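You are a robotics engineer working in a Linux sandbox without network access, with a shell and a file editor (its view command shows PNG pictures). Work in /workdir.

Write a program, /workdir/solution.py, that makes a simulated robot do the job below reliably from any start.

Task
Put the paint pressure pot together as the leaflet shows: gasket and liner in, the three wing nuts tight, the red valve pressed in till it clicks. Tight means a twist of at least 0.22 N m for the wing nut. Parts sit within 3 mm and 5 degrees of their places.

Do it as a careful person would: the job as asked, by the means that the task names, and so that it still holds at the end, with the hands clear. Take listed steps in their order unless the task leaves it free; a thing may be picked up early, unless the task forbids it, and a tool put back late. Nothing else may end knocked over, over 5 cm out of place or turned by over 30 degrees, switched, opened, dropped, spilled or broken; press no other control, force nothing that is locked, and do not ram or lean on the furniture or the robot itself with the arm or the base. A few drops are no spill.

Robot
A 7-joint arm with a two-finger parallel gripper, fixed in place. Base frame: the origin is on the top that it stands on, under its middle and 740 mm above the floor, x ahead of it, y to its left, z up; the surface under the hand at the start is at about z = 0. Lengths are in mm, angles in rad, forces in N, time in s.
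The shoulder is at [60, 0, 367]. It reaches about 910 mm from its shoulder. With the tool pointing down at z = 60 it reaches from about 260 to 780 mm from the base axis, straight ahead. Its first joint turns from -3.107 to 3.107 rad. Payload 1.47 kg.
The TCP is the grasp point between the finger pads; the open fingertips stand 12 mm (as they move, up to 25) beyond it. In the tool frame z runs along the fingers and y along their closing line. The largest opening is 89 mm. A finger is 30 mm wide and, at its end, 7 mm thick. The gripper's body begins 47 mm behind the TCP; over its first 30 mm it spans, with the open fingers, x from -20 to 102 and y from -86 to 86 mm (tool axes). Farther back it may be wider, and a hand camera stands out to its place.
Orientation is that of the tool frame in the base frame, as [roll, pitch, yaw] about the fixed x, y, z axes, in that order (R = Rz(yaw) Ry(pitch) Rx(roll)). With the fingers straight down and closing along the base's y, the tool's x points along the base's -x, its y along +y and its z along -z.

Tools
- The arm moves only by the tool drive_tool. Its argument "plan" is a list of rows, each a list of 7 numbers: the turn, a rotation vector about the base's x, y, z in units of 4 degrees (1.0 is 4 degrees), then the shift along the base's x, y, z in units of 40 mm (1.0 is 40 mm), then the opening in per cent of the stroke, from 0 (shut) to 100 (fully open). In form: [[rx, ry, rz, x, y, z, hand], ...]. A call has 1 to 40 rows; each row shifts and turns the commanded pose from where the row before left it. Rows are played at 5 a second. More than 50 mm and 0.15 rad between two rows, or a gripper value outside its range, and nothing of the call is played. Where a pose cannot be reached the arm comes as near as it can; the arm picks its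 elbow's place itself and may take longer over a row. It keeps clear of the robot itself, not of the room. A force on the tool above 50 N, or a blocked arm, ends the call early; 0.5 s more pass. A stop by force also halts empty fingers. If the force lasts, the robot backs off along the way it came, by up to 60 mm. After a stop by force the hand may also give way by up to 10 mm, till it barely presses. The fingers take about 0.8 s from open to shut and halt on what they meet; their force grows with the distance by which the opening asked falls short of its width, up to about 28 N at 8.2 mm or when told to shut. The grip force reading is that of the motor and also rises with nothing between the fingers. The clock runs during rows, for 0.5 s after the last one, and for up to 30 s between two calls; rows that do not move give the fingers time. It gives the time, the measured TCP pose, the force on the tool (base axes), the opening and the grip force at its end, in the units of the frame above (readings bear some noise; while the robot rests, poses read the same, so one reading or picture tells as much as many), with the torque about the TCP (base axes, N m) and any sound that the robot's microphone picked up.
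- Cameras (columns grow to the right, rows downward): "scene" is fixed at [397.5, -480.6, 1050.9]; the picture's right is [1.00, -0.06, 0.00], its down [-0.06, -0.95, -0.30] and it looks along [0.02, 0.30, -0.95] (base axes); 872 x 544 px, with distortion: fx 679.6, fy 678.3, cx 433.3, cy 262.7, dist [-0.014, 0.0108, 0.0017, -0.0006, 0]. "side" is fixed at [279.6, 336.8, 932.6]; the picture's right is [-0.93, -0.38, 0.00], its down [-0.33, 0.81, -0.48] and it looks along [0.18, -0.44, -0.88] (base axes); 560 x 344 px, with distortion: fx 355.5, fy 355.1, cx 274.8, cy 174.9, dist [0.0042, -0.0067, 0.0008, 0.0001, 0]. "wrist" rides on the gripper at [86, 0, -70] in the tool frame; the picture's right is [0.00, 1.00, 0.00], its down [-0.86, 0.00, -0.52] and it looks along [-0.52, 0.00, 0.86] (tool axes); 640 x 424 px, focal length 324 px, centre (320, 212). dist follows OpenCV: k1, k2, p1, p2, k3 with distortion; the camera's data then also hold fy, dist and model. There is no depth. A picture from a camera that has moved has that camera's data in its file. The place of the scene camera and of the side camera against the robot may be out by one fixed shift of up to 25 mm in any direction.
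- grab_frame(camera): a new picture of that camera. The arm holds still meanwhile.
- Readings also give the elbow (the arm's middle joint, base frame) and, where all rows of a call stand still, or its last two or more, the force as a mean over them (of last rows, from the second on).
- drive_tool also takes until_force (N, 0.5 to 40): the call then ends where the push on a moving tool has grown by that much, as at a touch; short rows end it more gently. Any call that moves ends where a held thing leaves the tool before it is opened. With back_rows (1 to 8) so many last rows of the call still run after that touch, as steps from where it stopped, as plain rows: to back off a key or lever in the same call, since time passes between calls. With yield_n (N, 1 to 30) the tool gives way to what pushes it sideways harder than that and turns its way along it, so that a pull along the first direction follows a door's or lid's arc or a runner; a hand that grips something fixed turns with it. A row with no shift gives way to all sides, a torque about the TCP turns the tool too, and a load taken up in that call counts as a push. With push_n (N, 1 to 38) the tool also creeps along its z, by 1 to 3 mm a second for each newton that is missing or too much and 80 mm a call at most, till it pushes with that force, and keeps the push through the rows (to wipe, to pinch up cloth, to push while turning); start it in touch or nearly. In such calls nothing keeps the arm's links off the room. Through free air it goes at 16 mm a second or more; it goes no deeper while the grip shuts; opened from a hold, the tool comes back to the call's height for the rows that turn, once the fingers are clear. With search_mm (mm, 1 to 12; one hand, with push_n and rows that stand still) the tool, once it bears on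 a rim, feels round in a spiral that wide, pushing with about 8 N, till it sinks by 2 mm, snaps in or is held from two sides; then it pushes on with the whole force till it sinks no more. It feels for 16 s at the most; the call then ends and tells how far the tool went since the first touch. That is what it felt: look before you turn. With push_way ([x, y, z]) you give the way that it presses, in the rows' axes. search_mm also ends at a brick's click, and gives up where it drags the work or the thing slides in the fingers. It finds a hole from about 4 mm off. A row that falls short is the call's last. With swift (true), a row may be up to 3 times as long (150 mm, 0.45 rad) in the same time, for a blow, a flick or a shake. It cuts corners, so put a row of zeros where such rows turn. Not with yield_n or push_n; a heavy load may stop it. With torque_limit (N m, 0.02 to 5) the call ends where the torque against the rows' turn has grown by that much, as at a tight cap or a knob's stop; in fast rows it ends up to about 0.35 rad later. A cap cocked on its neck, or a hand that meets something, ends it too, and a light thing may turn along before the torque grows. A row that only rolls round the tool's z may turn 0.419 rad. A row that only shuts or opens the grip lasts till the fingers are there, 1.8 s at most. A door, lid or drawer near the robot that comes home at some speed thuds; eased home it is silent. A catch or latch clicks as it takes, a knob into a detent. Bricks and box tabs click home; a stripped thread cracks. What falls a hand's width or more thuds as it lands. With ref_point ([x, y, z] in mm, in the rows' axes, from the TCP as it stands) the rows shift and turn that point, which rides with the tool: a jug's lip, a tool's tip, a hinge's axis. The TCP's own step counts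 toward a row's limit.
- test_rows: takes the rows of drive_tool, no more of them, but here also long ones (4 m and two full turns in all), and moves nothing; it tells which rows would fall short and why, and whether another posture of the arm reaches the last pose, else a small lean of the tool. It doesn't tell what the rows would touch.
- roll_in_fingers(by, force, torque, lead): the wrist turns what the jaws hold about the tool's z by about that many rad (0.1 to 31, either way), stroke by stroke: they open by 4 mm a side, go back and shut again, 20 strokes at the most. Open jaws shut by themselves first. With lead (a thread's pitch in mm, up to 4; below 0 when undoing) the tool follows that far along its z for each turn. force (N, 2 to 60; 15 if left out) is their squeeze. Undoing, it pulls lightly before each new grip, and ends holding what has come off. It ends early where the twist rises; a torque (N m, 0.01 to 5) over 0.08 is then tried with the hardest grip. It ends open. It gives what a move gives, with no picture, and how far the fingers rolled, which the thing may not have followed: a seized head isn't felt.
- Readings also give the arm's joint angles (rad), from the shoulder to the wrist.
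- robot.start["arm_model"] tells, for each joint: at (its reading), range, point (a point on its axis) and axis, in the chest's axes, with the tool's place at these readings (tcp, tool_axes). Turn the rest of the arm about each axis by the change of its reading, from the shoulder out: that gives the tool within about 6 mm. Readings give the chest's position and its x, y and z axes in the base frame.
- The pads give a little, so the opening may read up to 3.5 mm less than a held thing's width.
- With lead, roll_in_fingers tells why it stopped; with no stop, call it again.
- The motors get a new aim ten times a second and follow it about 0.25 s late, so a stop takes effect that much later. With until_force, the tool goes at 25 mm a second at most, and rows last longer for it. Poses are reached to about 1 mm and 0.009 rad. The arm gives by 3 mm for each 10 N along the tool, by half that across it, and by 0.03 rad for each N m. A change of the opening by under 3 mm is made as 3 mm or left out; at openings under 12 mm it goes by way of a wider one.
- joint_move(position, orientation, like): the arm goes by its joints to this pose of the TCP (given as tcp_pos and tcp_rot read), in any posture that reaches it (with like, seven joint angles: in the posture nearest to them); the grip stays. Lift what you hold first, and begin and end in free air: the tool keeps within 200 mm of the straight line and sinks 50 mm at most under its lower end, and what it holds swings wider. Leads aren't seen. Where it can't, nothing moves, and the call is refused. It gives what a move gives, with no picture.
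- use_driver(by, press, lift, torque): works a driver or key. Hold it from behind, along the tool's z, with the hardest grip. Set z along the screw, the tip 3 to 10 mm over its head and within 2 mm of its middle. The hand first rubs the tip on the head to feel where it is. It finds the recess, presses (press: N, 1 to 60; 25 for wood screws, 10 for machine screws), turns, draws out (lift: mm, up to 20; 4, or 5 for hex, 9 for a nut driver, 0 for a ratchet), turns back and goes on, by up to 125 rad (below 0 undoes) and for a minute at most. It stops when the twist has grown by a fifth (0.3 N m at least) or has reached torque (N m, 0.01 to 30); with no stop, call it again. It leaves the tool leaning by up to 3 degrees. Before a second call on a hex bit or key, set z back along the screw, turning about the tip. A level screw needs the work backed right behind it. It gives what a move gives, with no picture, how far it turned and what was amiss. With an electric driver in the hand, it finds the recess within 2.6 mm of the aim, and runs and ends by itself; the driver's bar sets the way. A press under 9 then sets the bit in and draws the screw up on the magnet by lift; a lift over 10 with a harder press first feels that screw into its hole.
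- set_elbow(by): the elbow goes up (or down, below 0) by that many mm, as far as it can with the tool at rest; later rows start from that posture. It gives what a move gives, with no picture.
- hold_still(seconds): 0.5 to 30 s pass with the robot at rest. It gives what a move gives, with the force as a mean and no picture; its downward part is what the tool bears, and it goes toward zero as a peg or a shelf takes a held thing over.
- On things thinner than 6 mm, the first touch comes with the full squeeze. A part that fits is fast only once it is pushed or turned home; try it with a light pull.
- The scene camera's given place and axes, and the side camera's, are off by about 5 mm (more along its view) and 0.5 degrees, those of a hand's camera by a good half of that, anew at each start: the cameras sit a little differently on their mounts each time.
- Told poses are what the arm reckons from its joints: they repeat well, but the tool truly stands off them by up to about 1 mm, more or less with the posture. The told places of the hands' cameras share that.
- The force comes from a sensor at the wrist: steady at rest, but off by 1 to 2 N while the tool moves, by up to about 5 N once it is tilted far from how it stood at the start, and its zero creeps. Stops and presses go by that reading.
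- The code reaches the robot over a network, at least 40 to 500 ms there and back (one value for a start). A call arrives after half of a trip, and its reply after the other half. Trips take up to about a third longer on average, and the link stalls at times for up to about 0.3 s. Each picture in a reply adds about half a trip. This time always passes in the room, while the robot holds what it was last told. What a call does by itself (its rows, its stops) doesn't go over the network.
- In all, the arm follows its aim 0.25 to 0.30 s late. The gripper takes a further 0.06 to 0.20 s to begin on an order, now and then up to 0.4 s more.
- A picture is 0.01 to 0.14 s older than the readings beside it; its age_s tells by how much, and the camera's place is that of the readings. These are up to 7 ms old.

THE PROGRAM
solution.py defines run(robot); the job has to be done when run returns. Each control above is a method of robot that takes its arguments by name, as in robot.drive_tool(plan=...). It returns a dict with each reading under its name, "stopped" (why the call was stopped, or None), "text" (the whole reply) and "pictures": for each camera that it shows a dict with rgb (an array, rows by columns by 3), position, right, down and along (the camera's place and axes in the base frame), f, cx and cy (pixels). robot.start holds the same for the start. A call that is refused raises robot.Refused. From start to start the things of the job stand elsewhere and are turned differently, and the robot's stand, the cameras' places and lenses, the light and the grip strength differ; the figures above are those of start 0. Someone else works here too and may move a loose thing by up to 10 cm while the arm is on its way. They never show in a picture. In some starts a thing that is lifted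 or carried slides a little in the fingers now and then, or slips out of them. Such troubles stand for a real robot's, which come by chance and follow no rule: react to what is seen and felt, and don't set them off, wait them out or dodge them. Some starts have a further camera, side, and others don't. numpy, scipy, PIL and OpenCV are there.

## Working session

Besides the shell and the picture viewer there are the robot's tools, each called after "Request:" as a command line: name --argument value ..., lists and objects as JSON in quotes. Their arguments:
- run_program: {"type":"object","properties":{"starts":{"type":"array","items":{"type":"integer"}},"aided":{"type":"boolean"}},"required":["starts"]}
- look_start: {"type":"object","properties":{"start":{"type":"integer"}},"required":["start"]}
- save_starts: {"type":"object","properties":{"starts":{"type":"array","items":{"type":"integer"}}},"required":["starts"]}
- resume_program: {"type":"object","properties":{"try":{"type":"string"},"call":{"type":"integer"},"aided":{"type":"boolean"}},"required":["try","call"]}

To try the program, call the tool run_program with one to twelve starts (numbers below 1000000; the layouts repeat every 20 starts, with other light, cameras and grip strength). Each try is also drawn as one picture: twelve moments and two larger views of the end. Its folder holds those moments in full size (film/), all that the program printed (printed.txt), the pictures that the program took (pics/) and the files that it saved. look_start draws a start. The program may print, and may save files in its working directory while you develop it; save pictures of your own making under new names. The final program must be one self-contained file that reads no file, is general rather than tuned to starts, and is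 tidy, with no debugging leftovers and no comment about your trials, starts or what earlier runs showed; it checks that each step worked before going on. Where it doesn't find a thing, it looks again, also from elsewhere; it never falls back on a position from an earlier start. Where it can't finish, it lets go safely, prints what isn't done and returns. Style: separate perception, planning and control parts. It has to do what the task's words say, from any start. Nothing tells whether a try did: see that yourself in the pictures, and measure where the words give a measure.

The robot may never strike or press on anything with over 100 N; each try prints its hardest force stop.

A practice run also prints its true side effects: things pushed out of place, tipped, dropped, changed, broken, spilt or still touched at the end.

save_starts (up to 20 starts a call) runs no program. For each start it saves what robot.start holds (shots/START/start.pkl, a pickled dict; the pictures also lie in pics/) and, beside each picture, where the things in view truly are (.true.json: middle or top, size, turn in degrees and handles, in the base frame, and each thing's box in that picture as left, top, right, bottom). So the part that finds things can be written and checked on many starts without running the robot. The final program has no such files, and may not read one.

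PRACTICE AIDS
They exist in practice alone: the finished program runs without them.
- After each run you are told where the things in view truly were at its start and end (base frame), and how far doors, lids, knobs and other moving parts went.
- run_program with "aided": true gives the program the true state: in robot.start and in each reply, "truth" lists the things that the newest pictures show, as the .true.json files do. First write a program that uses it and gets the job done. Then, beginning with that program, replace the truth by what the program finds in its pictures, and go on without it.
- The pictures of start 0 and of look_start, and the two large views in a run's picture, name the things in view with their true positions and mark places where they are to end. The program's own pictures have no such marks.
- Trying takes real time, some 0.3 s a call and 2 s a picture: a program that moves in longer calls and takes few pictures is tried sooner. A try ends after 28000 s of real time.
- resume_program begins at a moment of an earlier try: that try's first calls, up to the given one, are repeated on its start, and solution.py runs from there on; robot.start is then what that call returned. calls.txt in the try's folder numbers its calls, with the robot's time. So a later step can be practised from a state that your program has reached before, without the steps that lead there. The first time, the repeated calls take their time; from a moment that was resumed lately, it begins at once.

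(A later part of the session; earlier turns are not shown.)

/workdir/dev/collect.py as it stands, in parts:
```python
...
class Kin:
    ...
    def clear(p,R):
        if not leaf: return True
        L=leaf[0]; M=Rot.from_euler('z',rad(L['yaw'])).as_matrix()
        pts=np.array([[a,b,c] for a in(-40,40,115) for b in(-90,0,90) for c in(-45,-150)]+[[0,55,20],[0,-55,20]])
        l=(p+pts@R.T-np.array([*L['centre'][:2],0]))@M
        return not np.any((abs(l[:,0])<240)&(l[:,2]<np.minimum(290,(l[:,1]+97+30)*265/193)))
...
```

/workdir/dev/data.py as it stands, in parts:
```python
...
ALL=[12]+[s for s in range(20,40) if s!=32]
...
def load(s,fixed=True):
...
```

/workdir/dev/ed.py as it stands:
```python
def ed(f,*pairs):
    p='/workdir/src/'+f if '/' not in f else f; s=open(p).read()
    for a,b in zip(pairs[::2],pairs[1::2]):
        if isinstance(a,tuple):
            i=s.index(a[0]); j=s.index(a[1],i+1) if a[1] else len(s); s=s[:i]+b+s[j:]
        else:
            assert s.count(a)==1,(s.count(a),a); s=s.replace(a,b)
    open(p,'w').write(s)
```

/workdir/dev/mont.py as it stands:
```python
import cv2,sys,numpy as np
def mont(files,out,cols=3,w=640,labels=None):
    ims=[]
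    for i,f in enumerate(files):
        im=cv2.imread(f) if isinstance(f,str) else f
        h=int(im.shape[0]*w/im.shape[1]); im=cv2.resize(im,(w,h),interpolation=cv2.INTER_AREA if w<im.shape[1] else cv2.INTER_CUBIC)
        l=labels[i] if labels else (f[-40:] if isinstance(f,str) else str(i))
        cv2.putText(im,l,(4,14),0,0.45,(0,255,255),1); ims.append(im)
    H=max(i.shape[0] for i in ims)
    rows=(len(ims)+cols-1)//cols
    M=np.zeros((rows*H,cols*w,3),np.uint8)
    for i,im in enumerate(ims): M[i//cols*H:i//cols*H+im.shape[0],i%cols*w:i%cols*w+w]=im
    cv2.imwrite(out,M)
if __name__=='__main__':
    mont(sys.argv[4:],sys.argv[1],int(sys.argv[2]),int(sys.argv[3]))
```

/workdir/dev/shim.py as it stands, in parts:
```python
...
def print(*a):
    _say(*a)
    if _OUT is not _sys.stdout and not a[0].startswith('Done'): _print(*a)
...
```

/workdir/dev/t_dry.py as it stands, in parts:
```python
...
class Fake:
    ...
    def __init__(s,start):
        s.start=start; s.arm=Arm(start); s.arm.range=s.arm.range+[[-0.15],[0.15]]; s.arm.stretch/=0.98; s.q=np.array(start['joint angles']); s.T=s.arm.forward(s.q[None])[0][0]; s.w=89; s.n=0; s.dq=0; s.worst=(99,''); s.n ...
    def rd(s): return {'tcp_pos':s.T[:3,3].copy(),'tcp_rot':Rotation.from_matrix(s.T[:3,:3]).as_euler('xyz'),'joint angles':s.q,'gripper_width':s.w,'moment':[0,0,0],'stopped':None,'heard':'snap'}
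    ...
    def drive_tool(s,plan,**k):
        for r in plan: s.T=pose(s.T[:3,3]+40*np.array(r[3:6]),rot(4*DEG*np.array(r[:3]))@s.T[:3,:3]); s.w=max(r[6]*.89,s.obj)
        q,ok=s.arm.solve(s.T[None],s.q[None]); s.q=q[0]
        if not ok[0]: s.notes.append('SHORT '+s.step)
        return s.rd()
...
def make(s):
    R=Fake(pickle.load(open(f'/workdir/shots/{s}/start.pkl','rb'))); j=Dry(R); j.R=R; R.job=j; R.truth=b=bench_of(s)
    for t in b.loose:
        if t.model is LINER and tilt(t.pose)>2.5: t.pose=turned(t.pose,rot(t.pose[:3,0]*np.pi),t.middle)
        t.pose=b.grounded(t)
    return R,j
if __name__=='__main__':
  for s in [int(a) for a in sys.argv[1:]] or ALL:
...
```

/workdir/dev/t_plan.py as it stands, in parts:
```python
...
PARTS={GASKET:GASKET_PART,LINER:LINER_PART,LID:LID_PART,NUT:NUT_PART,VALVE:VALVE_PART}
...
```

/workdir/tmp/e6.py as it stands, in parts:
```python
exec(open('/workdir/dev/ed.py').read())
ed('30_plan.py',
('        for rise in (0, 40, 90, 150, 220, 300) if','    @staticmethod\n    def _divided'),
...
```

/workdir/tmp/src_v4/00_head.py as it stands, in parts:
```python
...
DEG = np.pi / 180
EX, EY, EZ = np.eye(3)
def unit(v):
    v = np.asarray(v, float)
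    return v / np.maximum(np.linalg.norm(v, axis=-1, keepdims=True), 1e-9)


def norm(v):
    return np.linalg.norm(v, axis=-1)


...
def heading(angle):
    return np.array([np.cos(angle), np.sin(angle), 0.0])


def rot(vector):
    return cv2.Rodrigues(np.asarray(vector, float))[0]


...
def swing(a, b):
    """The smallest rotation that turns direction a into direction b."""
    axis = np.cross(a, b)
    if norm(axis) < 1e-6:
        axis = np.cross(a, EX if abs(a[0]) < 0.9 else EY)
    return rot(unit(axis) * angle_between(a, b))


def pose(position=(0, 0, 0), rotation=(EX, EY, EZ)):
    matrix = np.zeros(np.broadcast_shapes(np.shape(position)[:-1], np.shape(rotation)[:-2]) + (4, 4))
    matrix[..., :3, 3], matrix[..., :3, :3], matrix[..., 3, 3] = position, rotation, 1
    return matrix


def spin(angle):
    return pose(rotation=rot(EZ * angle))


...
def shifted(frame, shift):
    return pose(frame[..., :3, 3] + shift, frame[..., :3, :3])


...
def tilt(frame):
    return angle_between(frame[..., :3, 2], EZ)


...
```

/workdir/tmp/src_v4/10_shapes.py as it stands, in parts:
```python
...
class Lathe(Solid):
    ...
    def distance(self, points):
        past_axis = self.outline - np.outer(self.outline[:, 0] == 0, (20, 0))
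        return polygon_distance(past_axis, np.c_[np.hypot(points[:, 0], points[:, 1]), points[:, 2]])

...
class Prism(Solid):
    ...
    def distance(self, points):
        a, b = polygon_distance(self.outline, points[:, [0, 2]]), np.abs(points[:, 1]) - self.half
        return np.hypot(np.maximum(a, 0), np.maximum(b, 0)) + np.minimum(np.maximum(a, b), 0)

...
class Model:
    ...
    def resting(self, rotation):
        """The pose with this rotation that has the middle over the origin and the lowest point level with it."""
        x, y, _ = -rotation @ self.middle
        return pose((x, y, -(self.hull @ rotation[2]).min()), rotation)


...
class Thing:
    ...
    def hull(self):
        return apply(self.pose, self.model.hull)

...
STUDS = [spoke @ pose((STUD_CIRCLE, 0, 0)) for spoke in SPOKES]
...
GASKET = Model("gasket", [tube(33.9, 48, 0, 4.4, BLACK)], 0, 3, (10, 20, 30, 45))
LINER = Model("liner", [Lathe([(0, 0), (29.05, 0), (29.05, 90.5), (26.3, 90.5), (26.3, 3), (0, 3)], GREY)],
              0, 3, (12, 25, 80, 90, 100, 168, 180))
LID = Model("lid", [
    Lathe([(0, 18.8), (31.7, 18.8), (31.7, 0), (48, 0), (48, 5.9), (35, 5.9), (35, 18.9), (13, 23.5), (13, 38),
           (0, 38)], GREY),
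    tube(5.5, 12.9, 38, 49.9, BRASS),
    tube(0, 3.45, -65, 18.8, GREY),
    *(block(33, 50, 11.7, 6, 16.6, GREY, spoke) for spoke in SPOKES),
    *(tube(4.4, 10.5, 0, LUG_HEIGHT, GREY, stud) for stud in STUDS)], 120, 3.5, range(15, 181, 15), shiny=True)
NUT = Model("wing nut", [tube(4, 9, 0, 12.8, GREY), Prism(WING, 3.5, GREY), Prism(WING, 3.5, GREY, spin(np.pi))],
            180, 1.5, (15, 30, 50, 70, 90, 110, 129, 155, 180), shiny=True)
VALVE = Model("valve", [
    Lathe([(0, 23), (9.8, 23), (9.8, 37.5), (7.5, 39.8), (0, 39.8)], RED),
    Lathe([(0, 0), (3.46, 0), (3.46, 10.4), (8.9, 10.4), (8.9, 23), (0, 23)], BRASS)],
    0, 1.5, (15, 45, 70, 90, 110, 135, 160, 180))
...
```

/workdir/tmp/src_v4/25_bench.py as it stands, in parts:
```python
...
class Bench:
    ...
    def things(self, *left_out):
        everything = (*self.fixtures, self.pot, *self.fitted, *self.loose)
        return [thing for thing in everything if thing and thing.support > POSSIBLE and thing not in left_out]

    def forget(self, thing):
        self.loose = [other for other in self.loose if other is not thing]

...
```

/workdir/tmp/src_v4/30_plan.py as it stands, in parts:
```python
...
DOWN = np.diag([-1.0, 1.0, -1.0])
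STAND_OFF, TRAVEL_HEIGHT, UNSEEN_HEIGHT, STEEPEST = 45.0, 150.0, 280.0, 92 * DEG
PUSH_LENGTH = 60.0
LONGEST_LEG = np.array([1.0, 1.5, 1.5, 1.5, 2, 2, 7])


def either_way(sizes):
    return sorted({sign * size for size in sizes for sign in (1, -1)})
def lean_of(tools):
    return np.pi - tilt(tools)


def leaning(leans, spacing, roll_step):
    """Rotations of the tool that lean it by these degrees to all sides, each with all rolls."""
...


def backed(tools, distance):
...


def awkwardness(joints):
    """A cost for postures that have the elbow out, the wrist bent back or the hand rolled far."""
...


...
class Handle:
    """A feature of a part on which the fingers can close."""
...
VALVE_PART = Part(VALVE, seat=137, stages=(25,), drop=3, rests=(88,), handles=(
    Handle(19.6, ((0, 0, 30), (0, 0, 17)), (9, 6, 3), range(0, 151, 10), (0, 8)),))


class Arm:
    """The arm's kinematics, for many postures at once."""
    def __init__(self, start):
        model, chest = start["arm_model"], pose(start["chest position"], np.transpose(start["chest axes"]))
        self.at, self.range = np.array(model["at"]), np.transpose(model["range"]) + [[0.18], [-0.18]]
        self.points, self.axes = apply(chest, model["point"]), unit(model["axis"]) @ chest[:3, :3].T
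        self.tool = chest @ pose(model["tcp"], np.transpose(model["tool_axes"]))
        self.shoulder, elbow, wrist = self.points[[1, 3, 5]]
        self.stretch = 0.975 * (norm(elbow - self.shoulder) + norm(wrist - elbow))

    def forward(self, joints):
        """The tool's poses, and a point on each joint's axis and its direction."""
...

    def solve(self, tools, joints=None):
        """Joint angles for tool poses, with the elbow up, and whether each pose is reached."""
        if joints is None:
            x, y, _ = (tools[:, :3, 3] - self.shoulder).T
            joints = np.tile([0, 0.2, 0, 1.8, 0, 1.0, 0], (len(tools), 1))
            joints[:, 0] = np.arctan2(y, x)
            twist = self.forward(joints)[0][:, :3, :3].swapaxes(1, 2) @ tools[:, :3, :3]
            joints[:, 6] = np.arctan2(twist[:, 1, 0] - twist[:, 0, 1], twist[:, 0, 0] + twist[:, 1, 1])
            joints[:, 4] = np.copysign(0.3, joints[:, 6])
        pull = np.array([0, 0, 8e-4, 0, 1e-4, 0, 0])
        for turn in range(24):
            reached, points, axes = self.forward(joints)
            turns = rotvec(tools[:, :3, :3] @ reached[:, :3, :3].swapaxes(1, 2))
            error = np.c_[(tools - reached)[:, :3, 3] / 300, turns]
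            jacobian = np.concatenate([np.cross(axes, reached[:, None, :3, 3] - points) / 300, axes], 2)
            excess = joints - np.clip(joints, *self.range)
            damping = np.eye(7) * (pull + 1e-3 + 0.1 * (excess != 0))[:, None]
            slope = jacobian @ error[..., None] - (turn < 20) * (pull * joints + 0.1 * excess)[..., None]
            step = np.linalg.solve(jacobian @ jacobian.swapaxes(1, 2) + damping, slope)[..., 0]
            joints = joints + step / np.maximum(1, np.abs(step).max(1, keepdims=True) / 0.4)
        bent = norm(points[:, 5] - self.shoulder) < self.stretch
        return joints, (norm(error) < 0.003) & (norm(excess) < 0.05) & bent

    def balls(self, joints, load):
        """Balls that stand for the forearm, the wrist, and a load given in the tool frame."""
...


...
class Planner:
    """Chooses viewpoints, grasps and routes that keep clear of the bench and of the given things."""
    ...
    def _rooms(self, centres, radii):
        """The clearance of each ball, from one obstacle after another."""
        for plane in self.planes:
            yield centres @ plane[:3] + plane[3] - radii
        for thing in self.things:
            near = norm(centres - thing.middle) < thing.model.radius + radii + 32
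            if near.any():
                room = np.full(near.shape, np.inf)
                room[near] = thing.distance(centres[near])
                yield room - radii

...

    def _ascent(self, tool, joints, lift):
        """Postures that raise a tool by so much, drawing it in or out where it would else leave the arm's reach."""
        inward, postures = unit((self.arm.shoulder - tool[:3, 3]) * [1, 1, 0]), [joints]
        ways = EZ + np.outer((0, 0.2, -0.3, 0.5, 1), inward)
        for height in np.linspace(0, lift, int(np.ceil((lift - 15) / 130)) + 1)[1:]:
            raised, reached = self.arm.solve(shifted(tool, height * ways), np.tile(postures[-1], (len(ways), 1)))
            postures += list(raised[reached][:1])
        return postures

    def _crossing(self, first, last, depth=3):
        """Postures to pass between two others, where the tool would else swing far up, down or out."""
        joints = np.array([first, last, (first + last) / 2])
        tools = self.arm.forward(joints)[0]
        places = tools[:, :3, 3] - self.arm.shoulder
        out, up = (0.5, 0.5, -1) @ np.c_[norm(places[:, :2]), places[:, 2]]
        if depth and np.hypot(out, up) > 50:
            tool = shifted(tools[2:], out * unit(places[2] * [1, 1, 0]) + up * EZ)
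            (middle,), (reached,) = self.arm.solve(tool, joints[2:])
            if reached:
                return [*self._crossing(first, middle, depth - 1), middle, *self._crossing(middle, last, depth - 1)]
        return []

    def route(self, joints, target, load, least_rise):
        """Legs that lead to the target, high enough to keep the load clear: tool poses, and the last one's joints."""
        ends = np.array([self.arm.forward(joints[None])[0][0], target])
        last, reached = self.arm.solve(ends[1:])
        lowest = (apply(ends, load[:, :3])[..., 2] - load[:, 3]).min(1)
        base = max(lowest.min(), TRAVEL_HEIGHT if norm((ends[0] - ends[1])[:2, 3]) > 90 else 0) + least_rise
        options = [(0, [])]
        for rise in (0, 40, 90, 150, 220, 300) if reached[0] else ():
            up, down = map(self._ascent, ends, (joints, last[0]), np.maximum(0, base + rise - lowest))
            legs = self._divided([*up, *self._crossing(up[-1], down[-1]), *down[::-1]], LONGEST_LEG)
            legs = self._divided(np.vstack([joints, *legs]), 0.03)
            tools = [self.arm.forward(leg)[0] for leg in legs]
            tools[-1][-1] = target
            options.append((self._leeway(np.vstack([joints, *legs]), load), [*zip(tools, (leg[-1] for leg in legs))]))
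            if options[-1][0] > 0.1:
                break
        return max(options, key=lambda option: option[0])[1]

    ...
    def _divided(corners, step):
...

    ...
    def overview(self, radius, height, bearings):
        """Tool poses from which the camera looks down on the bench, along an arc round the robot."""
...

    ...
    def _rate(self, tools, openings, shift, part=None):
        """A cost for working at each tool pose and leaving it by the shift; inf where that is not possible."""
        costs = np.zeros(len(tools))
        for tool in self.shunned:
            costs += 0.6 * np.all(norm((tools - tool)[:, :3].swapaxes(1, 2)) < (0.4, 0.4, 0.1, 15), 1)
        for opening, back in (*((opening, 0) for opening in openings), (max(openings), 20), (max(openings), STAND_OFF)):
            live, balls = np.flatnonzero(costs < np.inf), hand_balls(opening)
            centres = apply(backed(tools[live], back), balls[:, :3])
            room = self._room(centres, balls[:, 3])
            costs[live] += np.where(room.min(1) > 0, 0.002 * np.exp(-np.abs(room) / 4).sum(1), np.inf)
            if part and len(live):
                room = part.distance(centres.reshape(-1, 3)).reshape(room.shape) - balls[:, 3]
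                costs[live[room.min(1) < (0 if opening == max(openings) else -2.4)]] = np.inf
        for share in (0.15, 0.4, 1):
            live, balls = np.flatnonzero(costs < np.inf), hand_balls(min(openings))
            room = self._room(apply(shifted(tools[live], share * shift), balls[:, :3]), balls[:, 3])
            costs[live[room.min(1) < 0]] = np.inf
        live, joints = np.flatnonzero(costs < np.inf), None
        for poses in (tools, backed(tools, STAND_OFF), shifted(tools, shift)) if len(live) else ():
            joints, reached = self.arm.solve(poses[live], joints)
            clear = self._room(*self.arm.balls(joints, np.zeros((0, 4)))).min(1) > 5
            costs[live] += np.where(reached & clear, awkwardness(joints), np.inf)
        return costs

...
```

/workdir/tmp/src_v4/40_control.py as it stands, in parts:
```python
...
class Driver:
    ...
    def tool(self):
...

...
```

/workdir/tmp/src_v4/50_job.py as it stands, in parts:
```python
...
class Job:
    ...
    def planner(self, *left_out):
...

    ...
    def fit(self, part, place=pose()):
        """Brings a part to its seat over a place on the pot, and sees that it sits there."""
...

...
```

```bash
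cd /workdir && python3 - <<'E'
exec(open('dev/ed.py').read())
ed('30_plan.py',
'''PUSH_LENGTH = 60.0
''','''PUSH_LENGTH = 60.0
HEADROOM, OPEN_ABOVE = 690.0, 350.0  # shelves may hang this low, except within that radius of the shoulder
MAST, MAST_RADIUS = (-108, 165), 32.0
TIDY_POSTURES = np.array([[-2, -1, -1.2, 0, -3, -1.3, -3], [2, 2, 1.2, 3, 3, 3, 3]])
''',
'''        self.at, self.range = np.array(model["at"]), np.transpose(model["range"]) + [[0.18], [-0.18]]
''','''        self.at = np.array(model["at"])
        self.range = np.clip(np.transpose(model["range"]) + [[0.18], [-0.18]], *TIDY_POSTURES)
''',
('    def solve(self, tools','        pull = np.array'),
'''    def solve(self, tools):
        """Joint angles for tool poses, with the elbow up and the wrist bent the handier way, and which are reached."""
        joints, costs = np.zeros((len(tools), 7)), np.full(len(tools), np.inf)
        for bend in (1.0, -0.7):
            live = np.flatnonzero(costs > 0.2)
            if len(live):
                found, reached = self.adjust(tools[live], self._guess(tools[live], bend))
                better = reached & (awkwardness(found) < costs[live])
                joints[live[better]], costs[live[better]] = found[better], awkwardness(found[better])
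        return joints, costs < np.inf

    def _guess(self, tools, bend):
        x, y, _ = (backed(tools, 200)[:, :3, 3] - self.shoulder).T
        joints = np.tile([0, 0.2, 0, 1.8, 0, bend, 0], (len(tools), 1))
        joints[:, 0] = np.arctan2(y, x)
        twist = self.forward(joints)[0][:, :3, :3].swapaxes(1, 2) @ tools[:, :3, :3]
        joints[:, 6] = np.arctan2(twist[:, 1, 0] - twist[:, 0, 1], twist[:, 0, 0] + twist[:, 1, 1])
        joints[:, 4] = np.copysign(0.3, joints[:, 6])
        return joints

    def adjust(self, tools, joints):
        """Joint angles for tool poses, near the given ones, and whether each pose is reached."""
''',
'raised, reached = self.arm.solve(shifted','raised, reached = self.arm.adjust(shifted',
'(reached,) = self.arm.solve(tool, joints[2:])','(reached,) = self.arm.adjust(tool, joints[2:])',
'''            joints, reached = self.arm.solve(poses[live], joints)
''','''            joints, reached = self.arm.solve(poses[live]) if joints is None else self.arm.adjust(poses[live], joints)
''',
'''            yield centres @ plane[:3] + plane[3] - radii
''','''            yield centres @ plane[:3] + plane[3] - radii
        yield np.maximum(HEADROOM - centres[..., 2], OPEN_ABOVE - norm((centres - self.arm.shoulder)[..., :2])) - radii
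        yield norm(centres[..., :2] - MAST) - MAST_RADIUS - radii
''')
ed('/workdir/dev/t_dry.py','s.arm.solve(s.T[None],s.q[None])','s.arm.adjust(s.T[None],s.q[None])','s.arm.range=s.arm.range+[[-0.15],[0.15]]','s.arm.range=np.transpose(start["arm_model"]["range"])+[[0.03],[-0.03]]')
E
cat > dev/t_ik.py <<'E'
from t_plan import *
arm=Arm(pickle.load(open('/workdir/shots/27/start.pkl','rb'))); rng=np.random.default_rng(0); N=1500
R=leaning((0,15,30,45,60,75,90),5,10); lean=rng.choice([0,15,30,45,60,75,90],N)
R=np.array([rot(heading(rng.uniform(0,7))*l*DEG)@rot(EZ*rng.uniform(0,2*np.pi))@DOWN for l in lean])
P=np.array([arm.shoulder*[1,1,0]+heading(rng.uniform(-1.2,1.2))*rng.uniform(200,800)+EZ*rng.uniform(20,350) for _ in range(N)]); T=pose(P,R)
t0=time.time(); q,ok=arm.solve(T); print('t',time.time()-t0); c=np.where(ok,awkwardness(q),np.inf)
q1,ok1=arm.adjust(T,arm._guess(T,1.0))
best=c.copy(); Q=q.copy()
for k in range(16):
    g=arm._guess(T,1.0); g[:,4:]=rng.uniform(arm.range[0,4:],[2.8,2,2.8],(N,3)); g,o=arm.adjust(T,g); g,o=arm.adjust(T,g); a=np.where(o,awkwardness(g),np.inf); b=a<best; best[b]=a[b]; Q[b]=g[b]
for l in np.unique(lean):
    m=lean==l; print(l,'one %.2f two %.2f brute %.2f  worse by .1: %.2f'%(ok1[m].mean(),ok[m].mean(),(best[m]<9).mean(),(ok&(c>best+.1))[m].mean()),'j5>2: %.2f'%(abs(q[m&ok,4])>2).mean(),'j6<0 %.2f'%(q[m&ok,5]<0).mean())
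print(Q[~ok&(best<9)&(lean<50)][:15])
E
cd dev && python3 t_ik.py
```

```text
t 0.6191859245300293
0 one 0.82 two 0.82 brute 0.83  worse by .1: 0.00 j5>2: 0.00 j6<0 0.02
15 one 0.77 two 0.77 brute 0.81  worse by .1: 0.01 j5>2: 0.01 j6<0 0.02
30 one 0.76 two 0.81 brute 0.84  worse by .1: 0.03 j5>2: 0.08 j6<0 0.11
45 one 0.65 two 0.67 brute 0.71  worse by .1: 0.05 j5>2: 0.05 j6<0 0.09
60 one 0.64 two 0.70 brute 0.70  worse by .1: 0.07 j5>2: 0.07 j6<0 0.15
75 one 0.66 two 0.72 brute 0.73  worse by .1: 0.11 j5>2: 0.13 j6<0 0.17
90 one 0.56 two 0.60 brute 0.64  worse by .1: 0.08 j5>2: 0.13 j6<0 0.13
[[-1.07 -0.37  0.7   2.87  2.88  0.22 -1.33]
 [-1.12  0.35  1.22  2.76 -2.29 -0.61 -2.9 ]
 [-0.81  0.29  0.32  2.55  2.86 -0.33 -2.33]
 [ 0.45 -0.34  0.26  2.84 -1.99 -0.31  1.63]
 [-0.78 -0.66  0.09  2.91 -2.24 -1.22 -2.73]
 [-0.75 -0.07  0.31  2.74  2.41 -0.77  2.91]
 [ 0.89 -0.26 -0.64  2.62  2.88 -0.49 -1.17]
 [ 1.09 -0.65 -0.17  2.88  1.91 -0.58 -1.51]
 [ 1.67 -0.52 -0.75  3.02  2.27  0.18  1.29]
 [ 1.33 -0.89 -0.52  2.99  2.36 -0.25  0.49]
 [ 0.55 -0.92 -0.41  2.91  2.02 -0.58 -0.76]
 [-0.83 -0.65  0.44  3.03  0.73  0.6   2.72]
 [-1.1   0.15  0.88  2.59  2.89 -0.47 -0.9 ]
 [-1.16 -0.31  0.21  2.68 -2.71 -0.62 -1.37]
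 [-0.17  0.16 -0.02  2.85 -1.42  0.24 -2.45]]
```

```bash
cd /workdir/dev && cat > t_rand.py <<'E'
"""One part moved or dropped at random; its step is run on the kinematic robot."""
from t_dry import *
import io,contextlib
def stable(m,rng):
    H=ConvexHull(m.points); com={NUT:9.3,LID:12,VALVE:22,LINER:39,GASKET:2.2}[m]*EZ
    up=unit(rng.normal(size=3)); P=m.points[H.vertices]-com
    for k in range(400):
        c=unit(up+rng.normal(size=(30,3))*0.05*0.99**k); h=-(c@P.T).min(1)
        if h.min()< -(P@up).min(): up=c[h.argmin()]
    return rot(EZ*rng.uniform(0,7))@swing(up,EZ)
def case(seed):
    rng=np.random.default_rng(seed); s=rng.choice(ALL); R,j=make(s); b=j.bench=R.truth; R.step='x'; arm=j.arm
    R.q=arm.solve(next(j.planner().overview(450,430,[0]))[None])[0][0]; R.T=arm.forward(R.q[None])[0][0]; j.driver.reading=R.rd(); j.driver.aim=R.T
    order=[GASKET,LINER,LID,NUT,VALVE]; m=[NUT,NUT,NUT,LID,LINER,VALVE,GASKET][seed%7]; part=PARTS[m]; k=0; n=rng.integers(3)
    for t in list(b.loose):
        if order.index(t.model)<order.index(m) or (m is NUT and t.model is NUT and k<n):
            t.pose=b.pot.pose@(STUDS[k]@spin(rng.uniform(0,3)) if t.model is NUT else pose())@pose(EZ*(PARTS[t.model].seat-7.5*(t.model is NUT))); k+=t.model is NUT; b.forget(t); b.fitted.append(t)
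    t=[t for t in b.loose if t.model is m][0]; p0=t.middle; moved=rng.uniform()<.4
    while True:
        p=(p0+heading(rng.uniform(0,7))*rng.uniform(50,100) if moved else p0+(b.pot.middle-p0)*rng.uniform()+rng.normal(size=3)*50)*[1,1,0]
        t.pose=pose(p)@m.resting(stable(m,rng) if m is LID or not(m is GASKET or moved) else rot(EZ*rng.uniform(0,7)))
        if any(o.distance((p+4*EZ)[None])[0]<-3 for o in b.fixtures): t.pose=shifted(t.pose,8*EZ)
        elif b.pot.distance((p+6*EZ)[None])[0]<-3: t.pose=shifted(t.pose,12.5*EZ)
        if min(o.distance(t.hull).min() for o in b.things(t))>-0.5: break
    o='%d %s %d %s T%.0f z%.0f pot%.0f r%.0f'%(seed,m.name.split()[-1],s,'mv' if moved else 'dr',tilt(t.pose)/DEG,t.hull[:,2].min(),norm((t.middle-b.pot.middle)[:2]),norm((t.middle-arm.shoulder)[:2]))
    return R,j,part,t,(STUDS[n] if m is NUT else pose()),o
if __name__=='__main__':
  for seed in (range(int(sys.argv[1]),int(sys.argv[2])) if sys.argv[1]!='-' else map(int,sys.argv[2:])):
    R,j,part,t,place,o=case(seed); t0=time.time(); out=io.StringIO()
    try:
        with contextlib.redirect_stdout(out): j.fit(part,place)
    except (GaveUp,Setback) as e: R.notes.append('STOP')
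    L=[l[14:] for l in out.getvalue().splitlines()]
    print(o,'%.0frad'%R.dq,R.worst[:2],'top',R.top[0],[f'{L.count(l)}x {l}' for l in set(L)] or '',R.notes[-5:] or '','%.0fs'%(time.time()-t0),flush=True)
E
(python3 t_rand.py 0 60 > ../tmp/o1 2>&1 & python3 t_rand.py 60 120 > ../tmp/o2 2>&1; wait); cat ../tmp/o1 ../tmp/o2 | sed 's/wing nut/nut/g' | cut -c1-230
```

```text
Still running in the background as job /tmp/bash_jobs.1000/3e145941bb34 (pid 7782).
```

```bash
cd /workdir; cat tmp/o1 tmp/o2 | wc -l; cat tmp/o1 tmp/o2 | sed 's/wing nut/nut/g' | awk '{t=0; for(i=1;i<=NF;i++) if($i=="top") t=$(i+1)} /STOP|x the|SHORT|SINK|\(-|views|alike/ || t>380' | cut -c1-250
```

```text
120
20 gasket 37 dr T0 z0 pot257 r154 13rad (4.9, "robot's foot") top 452 ['1x the arm finds no clear way.'] ['gasket:w18 c1.7 0/0', 'gasket:w18 c1.7 0/0'] 11s
30 nut 21 dr T90 z-0 pot124 r223 83rad (4.9, 'lid') top 210 ['1x the nut lies where the hand cannot get at it.', '3x the arm finds no clear way.'] ['nut:w37 c3.7 31/31', 'nut:w37 c4.3 31/31', 'nut:w37 c4.6 31/31', 'nut:w22 c4.8 13/13', 'nut:w37 c4.6 
40 valve 30 dr T86 z12 pot59 r365 72rad (10.6, 'nut') top 0 ['8x the valve lies where the hand cannot get at it.', '1x the arm finds no clear way.'] ['valve:w20 c1.8 36/50', 'STOP'] 83s
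52 lid 39 dr T180 z0 pot103 r486 37rad (12.2, 'lid') top 194 ['1x the arm finds no clear way.'] ['lid:w7 c4.2 60/66', 'lid:w7 c4.1 60/64'] 26s
65 nut 22 dr T90 z8 pot226 r721 16rad (13.0, 'pot') top 153 ['1x the nut lies where the hand cannot get at it.']  11s
66 lid 38 dr T133 z0 pot117 r465 82rad (1.5, 'lid board') top 302 ['4x the arm finds no clear way.'] ['lid:w7 c3.1 34/61', 'lid:w7 c3.2 18/65', 'lid:w7 c3.4 27/70', 'lid:w7 c3.5 59/54', 'lid:w26 c1.5 13/60'] 67s
75 valve 33 dr T86 z13 pot51 r521 59rad (14.1, 'nut') top 0 ['9x the valve lies where the hand cannot get at it.'] ['STOP'] 93s
83 gasket 34 mv T0 z8 pot328 r226 36rad (6.0, "robot's foot") top 0 ['8x the gasket lies where the hand cannot get at it.', '1x the arm finds no clear way.'] ['STOP'] 54s
89 valve 37 dr T86 z12 pot54 r450 59rad (15.4, 'lid') top 0 ['9x the valve lies where the hand cannot get at it.'] ['STOP'] 91s
94 lid 12 dr T134 z-0 pot138 r413 33rad (10.2, 'pot') top 217 ['3x the arm finds no clear way.'] ['lid:w26 c4.2 54/80', 'lid:w26 c4.8 54/80', 'lid:w26 c5.4 54/80', 'lid:w21 c5.6 55/80'] 24s
106 nut 29 dr T129 z8 pot403 r685 30rad (-2.8, 'gasket board') top 267  ['nut:w37 c5.0 39/90'] 13s
114 nut 22 dr T90 z0 pot124 r542 44rad (11.1, 'valve') top 249 ['7x the nut lies where the hand cannot get at it.'] ['nut:w22 c4.7 21/21', 'nut:w37 c5.4 10/80', 'STOP'] 240s
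```

```bash
cd /workdir/dev && cat > t_why.py <<'E'
from t_rand import *
import traceback
orig=Planner.route; lee=Planner._leeway; log=[]
def lw(self,path,load):
    v=lee(self,path,load); places=self.arm.forward(path)[0][:,:3,3]; gone=norm(places-places[[0,-1],None])+.1; c,r=self.arm.balls(path,load)
    for k,room in enumerate(self._rooms(c,r)):
        b=room.argmin(1); room=np.minimum(room.min(1),20); g=np.where(room<20,((room-np.minimum(room[[0,-1],None]-1,5))/gone).max(0),1); i=g.argmin()
        if g[i]==v: log.append('    obst %d(%d planes) i %d/%d at %s room %.1f ends %s ball %s r%.0f q %s top %.0f'%(k,len(self.planes),i,len(path),places[i].round(),room[i],room[[0,-1]].round(1),c[i,b[i]].round(),r[b[i]],path[i].round(1),places[:,2].max())); break
    return v
def route(self,joints,target,load,rise):
    log.clear(); r=orig(self,joints,target,load,rise)
    if not r and rise==0:
        print('  NO ROUTE',[f.name for f in traceback.extract_stack()][-4:-2],joints,'to',target[:3,3].round(),'lean %.0f'%(lean_of(target)/DEG),self.arm.solve(target[None])); print('\n'.join(log[::5]))
    return r
Planner.route=route
import data; data.ATTEMPTS=3
for seed in map(int,sys.argv[1:]):
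    R,j,part,t,place,o=case(seed); print(o)
    try: j.fit(part,place)
    except GaveUp: pass
E
(python3 t_why.py 20 30 52 > ../tmp/o1 2>&1 & python3 t_why.py 66 94 83 > ../tmp/o2 2>&1; wait); cat ../tmp/o1 ../tmp/o2 | grep -v '^$' | sed 's/  */ /g' | cut -c1-250
```

```text
20 gasket 37 dr T0 z0 pot257 r154
 NO ROUTE ['take', 'take'] [-0.59 -0.03 -0. 2.91 0.47 0.75 1.29] to [188. 31. 70.] lean 0 (array([[ 0.39, 0.11, -0.53, 2.98, -2.41, -0.09, 1.56]]), array([ True]))
Trying again: the arm finds no clear way.
30 nut 21 dr T90 z-0 pot124 r223
 NO ROUTE ['set_down', 'set_down'] [-0.02 0.08 -0.01 2.95 -1.55 0.52 -0.43] to [281. 415. 76.] lean 31 (array([[ 1.11, 0.8 , -0. , 1.63, -0.05, 1.25, -0.27]]), array([ True]))
Trying again: the arm finds no clear way.
 NO ROUTE ['set_down', 'set_down'] [-0.02 0.08 -0.01 2.95 -1.55 0.52 -0.43] to [281. 415. 76.] lean 31 (array([[ 1.11, 0.8 , -0. , 1.63, -0.05, 1.25, -0.27]]), array([ True]))
 NO ROUTE ['set_down', 'set_down'] [-0.02 0.08 -0.01 2.95 -1.55 0.52 -0.43] to [281. 415. 76.] lean 31 (array([[ 1.11, 0.8 , -0. , 1.63, -0.05, 1.25, -0.27]]), array([ True]))
Trying again: the arm finds no clear way.
 NO ROUTE ['set_down', 'set_down'] [-0.02 0.08 -0.01 2.95 -1.55 0.52 -0.43] to [281. 415. 76.] lean 31 (array([[ 1.11, 0.8 , -0. , 1.63, -0.05, 1.25, -0.27]]), array([ True]))
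 NO ROUTE ['set_down', 'set_down'] [-0.02 0.08 -0.01 2.95 -1.55 0.52 2.71] to [213. 454. 76.] lean 31 (array([[ 1.43, 0.5 , -0.07, 2.23, -1.17, 0.51, 2.1 ]]), array([ True]))
Trying again: the arm finds no clear way.
 NO ROUTE ['set_down', 'set_down'] [-0.02 0.08 -0.01 2.95 -1.55 0.52 2.71] to [213. 454. 76.] lean 31 (array([[ 1.43, 0.5 , -0.07, 2.23, -1.17, 0.51, 2.1 ]]), array([ True]))
52 lid 39 dr T180 z0 pot103 r486
 NO ROUTE ['set_down', 'set_down'] [-1.47 0.92 0.05 1.5 0.63 1.59 0.51] to [504. 144. 76.] lean 66 (array([[-0.18, 0.89, 0.08, 1.8 , 0.96, 1.34, -2.38]]), array([ True]))
Trying again: the arm finds no clear way.
 NO ROUTE ['set_down', 'set_down'] [-1.47 0.92 0.05 1.5 0.63 1.59 0.51] to [504. 144. 76.] lean 66 (array([[-0.18, 0.89, 0.08, 1.8 , 0.96, 1.34, -2.38]]), array([ True]))
66 lid 38 dr T133 z0 pot117 r465
 NO ROUTE ['set_down', 'set_down'] [-1.05 0.29 0.02 2.07 0.8 1.14 1.41] to [594. 177. 79.] lean 52 (array([[ 0.68, 0.91, -0.08, 1.6 , -0.91, 1.14, 1.88]]), array([ True]))
Trying again: the arm finds no clear way.
 NO ROUTE ['set_down', 'set_down'] [-1.05 0.29 0.02 2.07 0.8 1.14 1.41] to [594. 177. 79.] lean 52 (array([[ 0.68, 0.91, -0.08, 1.6 , -0.91, 1.14, 1.88]]), array([ True]))
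 NO ROUTE ['set_down', 'set_down'] [-0.99 0.3 0.02 2.01 0.61 1.14 1.57] to [592. 177. 78.] lean 61 (array([[ 0.74, 0.94, -0.09, 1.63, -1.07, 1.19, 2.02]]), array([ True]))
Trying again: the arm finds no clear way.
 NO ROUTE ['set_down', 'set_down'] [-0.99 0.3 0.02 2.01 0.61 1.14 1.57] to [592. 177. 78.] lean 61 (array([[ 0.74, 0.94, -0.09, 1.63, -1.07, 1.19, 2.02]]), array([ True]))
 NO ROUTE ['set_down', 'set_down'] [-0.85 0.16 0.01 2.16 0.41 0.88 1.9 ] to [589. 175. 77.] lean 65 (array([[ 0.75, 0.85, -0.1 , 1.88, -1.45, 1.06, 2.43]]), array([ True]))
Trying again: the arm finds no clear way.
 NO ROUTE ['set_down', 'set_down'] [-0.85 0.16 0.01 2.16 0.41 0.88 1.9 ] to [589. 175. 77.] lean 65 (array([[ 0.75, 0.85, -0.1 , 1.88, -1.45, 1.06, 2.43]]), array([ True]))
94 lid 12 dr T134 z-0 pot138 r413
 NO ROUTE ['take', 'take'] [ 0.06 -0.13 -0.01 2.81 1.53 0.28 0.47] to [399. 116. 54.] lean 54 (array([[-0.32, 0.93, 0.98, 2.58, -1.96, 1.63, 2.89]]), array([ True]))
Trying again: the arm finds no clear way.
 NO ROUTE ['take', 'take'] [ 0.06 -0.13 -0.01 2.81 1.53 0.28 0.47] to [399. 116. 54.] lean 54 (array([[-0.32, 0.93, 0.98, 2.58, -1.96, 1.63, 2.89]]), array([ True]))
Trying again: the arm finds no clear way.
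 NO ROUTE ['take', 'take'] [ 0.06 -0.13 -0.01 2.81 1.53 0.28 0.47] to [399. 116. 54.] lean 54 (array([[-0.32, 0.93, 0.98, 2.58, -1.96, 1.63, 2.89]]), array([ True]))
Trying again: the arm finds no clear way.
83 gasket 34 mv T0 z8 pot328 r226
 NO ROUTE ['insert', 'bring_over'] [1.28 0.32 0.01 2.64 0.14 0.53 0.09] to [404. 68. 174.] lean 20 (array([[0.15, 0.12, 0. , 2.35, 0.1 , 1.01, 0.18]]), array([ True]))
Trying again: the arm finds no clear way.
 NO ROUTE ['set_down', 'set_down'] [1.28 0.32 0.01 2.64 0.14 0.53 0.09] to [ 360. -399. 85.] lean 0 (array([[-0.92, 0.52, -0. , 2.12, 0. , 0.5 , 2.21]]), array([ True]))
Trying again: the gasket lies where the hand cannot get at it.
Trying again: the gasket lies where the hand cannot get at it.
```

```bash
cd /workdir/dev && sed -i 's/^Planner.route=route/Planner.route=route; Planner._leeway=lw/; s/data.ATTEMPTS=3/data.ATTEMPTS=1/' t_why.py
(python3 t_why.py 20 30 52 > ../tmp/o1 2>&1 & python3 t_why.py 66 94 83 > ../tmp/o2 2>&1; wait); cat ../tmp/o1 ../tmp/o2 | grep -v -e '^$' -e Trying -e 'NO ROUTE' | sed 's/  */ /g' | awk '!s[$0]++' | cut -c1-250
```

```text
20 gasket 37 dr T0 z0 pot257 r154
 obst 12(10 planes) i 121/152 at [168. 26. 174.] room -18.5 ends [20. 2.1] ball [124. 6. 286.] r20 q [-0.3 -0.5 0.4 3. -2.9 -0.6 2.2] top 227
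 obst 11(10 planes) i 162/212 at [188. 31. 340.] room -37.4 ends [20. 20.] ball [-77. 103. 611.] r75 q [-0.5 -0.8 0.4 2.6 -2.9 -1.3 2.1] top 632
30 nut 21 dr T90 z-0 pot124 r223
 obst 13(10 planes) i 57/81 at [404. 222. 215.] room -11.4 ends [20. 20.] ball [427. 340. 246.] r32 q [ 0.8 0.2 -0. 2.1 -0.3 1.2 -0.6] top 221
 obst 10(10 planes) i 104/146 at [277. 294. 496.] room -128.2 ends [20. 20.] ball [278. 345. 749.] r70 q [ 1. 0.1 0. 1.5 -0.1 2.1 -0.5] top 512
52 lid 39 dr T180 z0 pot103 r486
 obst 16(11 planes) i 1/114 at [ 271. -424. 132.] room -3.8 ends [ 4.1 20. ] ball [ 259. -371. 95.] r2 q [-1.5 0.9 0. 1.5 0.6 1.6 0.5] top 233
 obst 11(11 planes) i 32/161 at [ 271. -423. 533.] room -64.8 ends [20. 20.] ball [ 96. -539. 685.] r70 q [-1.5 0.6 0. 0.9 0.9 2.3 1.1] top 533
66 lid 38 dr T133 z0 pot117 r465
 obst 12(10 planes) i 34/68 at [571. -80. 196.] room -38.0 ends [20. 20.] ball [ 555. -107. 137.] r2 q [-0.1 0.6 -0. 1.5 -0.2 1.4 1.6] top 226
 obst 10(10 planes) i 48/115 at [ 504. -166. 440.] room -76.6 ends [20. 20.] ball [ 479. -183. 697.] r70 q [-0.4 0.2 -0. 1.4 0.1 1.7 1.6] top 522
94 lid 12 dr T134 z-0 pot138 r413
 obst 18(10 planes) i 122/139 at [394. 66. 83.] room -4.5 ends [20. 16.] ball [424. 88. 86.] r2 q [ 0.1 0.5 0.6 2.6 -1.7 1.3 2.8] top 190
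 obst 18(10 planes) i 141/169 at [400. 74. 117.] room -3.1 ends [20. 16.] ball [424. 87. 88.] r2 q [ 0.5 0.3 0.3 2.7 -1.6 1.1 2.8] top 486
83 gasket 34 mv T0 z8 pot328 r226
 obst 13(11 planes) i 4/55 at [126. 267. 81.] room -4.9 ends [20. 20.] ball [127. 204. 61.] r2 q [1.3 0.2 0. 2.6 0.1 0.6 0.1] top 180
 obst 11(11 planes) i 90/119 at [407. 69. 452.] room -83.8 ends [20. 20.] ball [420. 49. 709.] r70 q [ 0.1 -0.1 -0. 1.8 0.1 1.8 0.2] top 482
 obst 13(11 planes) i 4/101 at [126. 267. 81.] room -4.9 ends [20. 20.] ball [127. 204. 61.] r2 q [1.3 0.2 0. 2.6 0.1 0.6 0.1] top 192
 obst 11(11 planes) i 113/165 at [ 445. -263. 492.] room -122.7 ends [20. 20.] ball [ 391. -229. 743.] r70 q [-0.6 0. -0. 1.5 0. 1.6 1.9] top 492
```

```bash
cd /workdir && python3 - <<'E'
exec(open('dev/ed.py').read())
ed('30_plan.py',
'''LONGEST_LEG =''','''RISES, SLANTS = (0, 40, 90, 150, 220), [EZ, *(EZ + 0.9 * heading(angle * DEG) for angle in range(0, 360, 90))]
LONGEST_LEG =''',
('    def _ascent(','        for height in np.linspace(0, lift'),
'''    def _ascent(self, tool, joints, lift, slant):
        """Postures that raise a tool by so much, drawing it in or out where it would else leave the arm's reach."""
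        inward, postures = unit((self.arm.shoulder - tool[:3, 3]) * [1, 1, 0]), [joints]
        ways = (slant + np.outer((0, 0.2, -0.3, 0.5, 1), EX)) @ [inward, np.cross(EZ, inward), EZ]
''',
('        options = [(0, [])]','            legs = self._divided([*up'),
'''        options, pairs = [(0, [])], sorted(itertools.product(SLANTS, repeat=2), key=lambda pair: round(norm(pair).sum(), 3))
        for slants, rise in itertools.product(pairs, RISES) if reached[0] else ():
            up, down = map(self._ascent, ends, (joints, last[0]), np.maximum(0, base + rise - lowest), slants)
''',
'''            if options[-1][0] > 0.1:
''','''            if max(leeway for leeway, _ in options) > min(0.1, 0.6 / len(options)):
''',
'''(9, 6, 3), range(0, 151, 10), (0, 8)),))''','''(9, 6, 3), range(0, 151, 10), (0, 8)),
    Handle(39.8, ((0, 0, 19.9),), (7, 4), range(0, 181, 15), (0, 9), (90, 270), axis=(1, 0, 0), cost=4)))''')
ed('30_plan.py','''        options, pairs = [(0, [])], sorted(itertools.product(SLANTS, repeat=2), key=lambda pair: round(norm(pair).sum(), 3))
''','''        options, pairs = [(0, [])], sorted(itertools.product(SLANTS, repeat=2), key=np.count_nonzero)
''','''[EZ, *(EZ + 0.9 * heading(angle * DEG) for angle in range(0, 360, 90))]''','''(EZ, EZ + EX, EZ - EX, EZ + EY, EZ - EY)  # x is toward the robot''')
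E
cd dev; (python3 t_rand.py - 20 30 52 40 75 > ../tmp/o1 2>&1 & python3 t_rand.py - 66 94 83 89 65 > ../tmp/o2 2>&1; wait); cat ../tmp/o1 ../tmp/o2 | sed 's/wing nut/nut/g' | cut -c1-280
```

```text
Still running in the background as job /tmp/bash_jobs.1000/73236b5de416 (pid 7972).
```

```bash
cd /workdir; sleep 120; cat tmp/o1 tmp/o2 | sed 's/wing nut/nut/g' | cut -c1-280
```

```text
20 gasket 37 dr T0 z0 pot257 r154 9rad (2.1, "robot's foot") top 192  ['gasket:w18 c1.7 0/0'] 9s
30 nut 21 dr T90 z-0 pot124 r223 81rad (7.5, 'pot') top 210 ['3x the arm finds no clear way.', '1x the nut lies where the hand cannot get at it.'] ['nut:w37 c3.7 31/31', 'nut:w37 c4.3 31/31', 'nut:w37 c4.6 31/31', 'nut:w22 c4.8 13/13', 'nut:w37 c4.6 40/50'] 533s
66 lid 38 dr T133 z0 pot117 r465 36rad (8.6, 'lid') top 242  ['lid:w7 c3.0 42/52', 'lid:w26 c1.3 14/50'] 15s
94 lid 12 dr T134 z-0 pot138 r413 16rad (11.3, 'pot') top 169  ['lid:w26 c4.2 54/80'] 5s
83 gasket 34 mv T0 z8 pot328 r226 10rad (1.8, 'liner') top 199   9s
89 valve 37 dr T86 z12 pot54 r450 59rad (15.4, 'lid') top 0 ['9x the valve lies where the hand cannot get at it.'] ['STOP'] 93s
65 nut 22 dr T90 z8 pot226 r721 16rad (13.0, 'pot') top 153 ['1x the nut lies where the hand cannot get at it.']  15s
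```

```bash
cd /workdir/dev; kill -- -$(cat /tmp/bash_jobs.1000/73236b5de416/pid); sed -i 's/print(.\\n.\.join(log\[::5\]))/print("\\n".join(log[:45:3])); raise GaveUp()/' t_why.py; (python3 t_why.py 30 > ../tmp/o1 2>&1 & python3 t_why.py 52 > ../tmp/o2 2>&1; wait); cat ../tmp/o1 ../tmp/o2 | grep -v -e '^$' -e Trying | sed 's/  */ /g' | awk '!s[$0]++' | cut -c1-200
```

```text
30 nut 21 dr T90 z-0 pot124 r223
 NO ROUTE ['set_down', 'set_down'] [-0.02 0.08 -0.01 2.95 -1.55 0.52 -0.43] to [281. 415. 76.] lean 31 (array([[ 1.11, 0.8 , -0. , 1.63, -0.05, 1.25, -0.27]]), array([ True]))
 obst 13(10 planes) i 57/81 at [404. 222. 215.] room -11.4 ends [20. 20.] ball [427. 340. 246.] r32 q [ 0.8 0.2 -0. 2.1 -0.3 1.2 -0.6] top 221
 obst 15(10 planes) i 9/127 at [305. -77. 116.] room -7.5 ends [ 7. 20.] ball [359. -43. 133.] r5 q [-0. -0.1 0. 3. -1.3 0.6 -0.7] top 351
 obst 18(10 planes) i 7/95 at [293. -73. 104.] room -2.3 ends [ 5.8 20. ] ball [347. -40. 121.] r5 q [ 0. -0.1 -0.1 3. -1.4 0.6 -0.6] top 231
 obst 14(10 planes) i 9/153 at [302. -77. 116.] room -5.8 ends [ 7. 20.] ball [357. -44. 133.] r5 q [ 0. -0.1 -0. 3. -1.3 0.6 -0.7] top 403
 obst 1(10 planes) i 119/146 at [328. 502. 175.] room -58.4 ends [20. 20.] ball [372. 613. 377.] r55 q [ 1.1 1. -0. 0.9 -0. 1.8 -0.3] top 293
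 obst 13(10 planes) i 61/82 at [438. 216. 213.] room -36.5 ends [20. 20.] ball [465. 333. 242.] r32 q [ 0.7 0.3 -0. 2. -0.3 1.3 -0.6] top 225
 obst 1(10 planes) i 118/143 at [503. 300. 325.] room -39.2 ends [20. 20.] ball [547. 411. 527.] r55 q [ 0.7 0.7 -0. 1.1 -0.2 1.8 -0.7] top 357
 obst 5(10 planes) i 82/96 at [152. 484. 223.] room -26.5 ends [20. 20.] ball [196. 595. 426.] r55 q [ 1.3 0.6 0. 1.5 0.1 1.6 -0.1] top 263
 obst 9(10 planes) i 122/153 at [-38. 511. 403.] room -107.5 ends [20. 20.] ball [-25. 631. 432.] r32 q [1.6 0.7 0. 0.9 0.2 2.1 0.3] top 421
 obst 11(10 planes) i 74/134 at [-116. 91. 288.] room -82.0 ends [20. 20.] ball [-88. 161. 536.] r70 q [ 2. -0.6 0.3 2.7 0.4 1.6 0.1] top 298
 obst 13(10 planes) i 52/74 at [435. 224. 195.] room -39.1 ends [20. 20.] ball [458. 341. 228.] r32 q [ 0.7 0.3 0. 2. -0.4 1.2 -0.6] top 199
 obst 18(10 planes) i 19/115 at [371. -94. 154.] room -10.7 ends [ 5.8 20. ] ball [394. -90. 126.] r2 q [-0.1 -0.1 0. 2.8 -1.1 0.6 -1. ] top 333
 obst 13(10 planes) i 86/111 at [445. 228. 249.] room -10.0 ends [20. 20.] ball [477. 342. 286.] r32 q [ 0.7 0.3 -0. 1.9 -0.3 1.3 -0.6] top 265
 obst 10(10 planes) i 144/198 at [494. 170. 418.] room -52.6 ends [20. 20.] ball [462. 196. 673.] r70 q [ 0.5 0.2 -0.1 1.6 -0.1 1.7 -1. ] top 423
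 obst 18(10 planes) i 4/93 at [293. -59. 88.] room -7.6 ends [ 5.8 20. ] ball [353. -38. 113.] r5 q [ 0. 0. -0. 2.9 -1.4 0.6 -0.5] top 290
52 lid 39 dr T180 z0 pot103 r486
 NO ROUTE ['set_down', 'set_down'] [-1.47 0.92 0.05 1.5 0.63 1.59 0.51] to [504. 144. 76.] lean 66 (array([[-0.18, 0.89, 0.08, 1.8 , 0.96, 1.34, -2.38]]), array([ True]))
 obst 16(11 planes) i 1/114 at [ 271. -424. 132.] room -3.8 ends [ 4.1 20. ] ball [ 259. -371. 95.] r2 q [-1.5 0.9 0. 1.5 0.6 1.6 0.5] top 233
 obst 16(11 planes) i 2/133 at [ 271. -426. 147.] room -3.6 ends [ 4.1 20. ] ball [ 243. -365. 94.] r2 q [-1.5 0.9 0. 1.5 0.6 1.6 0.5] top 383
 obst 16(11 planes) i 1/138 at [ 271. -424. 130.] room -3.1 ends [ 4.1 20. ] ball [ 286. -368. 93.] r2 q [-1.5 0.9 0. 1.5 0.6 1.6 0.5] top 273
 obst 11(11 planes) i 73/184 at [ 311. -192. 467.] room -20.3 ends [20. 20.] ball [ 190. -290. 640.] r70 q [-1.2 0. 0. 1.9 0.7 2.2 -0.6] top 469
 obst 6(11 planes) i 81/122 at [655. 13. 283.] room -32.0 ends [20. 20.] ball [740. -33. 361.] r32 q [-0.4 0.8 0.1 1.2 0.9 1.7 -1.3] top 323
 obst 16(11 planes) i 1/115 at [ 271. -424. 132.] room -3.8 ends [ 4.1 20. ] ball [ 259. -371. 95.] r2 q [-1.5 0.9 0. 1.5 0.6 1.6 0.5] top 233
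 obst 2(11 planes) i 110/146 at [584. -95. 328.] room -4.7 ends [20. 20.] ball [ 654. -299. 422.] r55 q [-0.5 1. 0.1 0.9 0.8 2.1 -2. ] top 383
 obst 16(11 planes) i 1/125 at [ 271. -424. 130.] room -3.1 ends [ 4.1 20. ] ball [ 286. -368. 93.] r2 q [-1.5 0.9 0. 1.5 0.6 1.6 0.5] top 273
 obst 10(11 planes) i 113/147 at [403. 455. 403.] room -55.2 ends [20. 20.] ball [457. 525. 394.] r2 q [ 0.6 0.1 0. 2. 1.3 1.1 -1.7] top 453
 obst 16(11 planes) i 3/138 at [ 262. -411. 138.] room -5.4 ends [-3.9 20. ] ball [ 263. -371. 88.] r2 q [-1.5 0.8 0. 1.6 0.6 1.6 0.5] top 323
 obst 14(11 planes) i 81/135 at [ 564. -151. 210.] room -19.6 ends [20. 20.] ball [ 648. -237. 240.] r32 q [-0.7 0.8 0.1 1.5 0.8 1.7 -1. ] top 233
 obst 16(11 planes) i 1/142 at [ 274. -430. 127.] room -3.0 ends [ 4.1 20. ] ball [ 245. -369. 95.] r2 q [-1.5 0.9 0. 1.5 0.6 1.6 0.5] top 383
 obst 16(11 planes) i 1/129 at [ 263. -429. 127.] room -2.9 ends [ 4.1 20. ] ball [ 261. -373. 96.] r2 q [-1.5 0.9 0. 1.5 0.6 1.6 0.5] top 273
 obst 8(11 planes) i 44/132 at [-180. -272. 453.] room -141.4 ends [20. 20.] ball [-303. -434. 571.] r55 q [-2. 0.5 -0.4 1.1 -0. 2.5 -0.2] top 453
 obst 15(11 planes) i 1/136 at [ 280. -420. 128.] room -5.5 ends [-3.9 20. ] ball [ 243. -360. 88.] r2 q [-1.5 0.9 0. 1.5 0.6 1.6 0.5] top 323
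```

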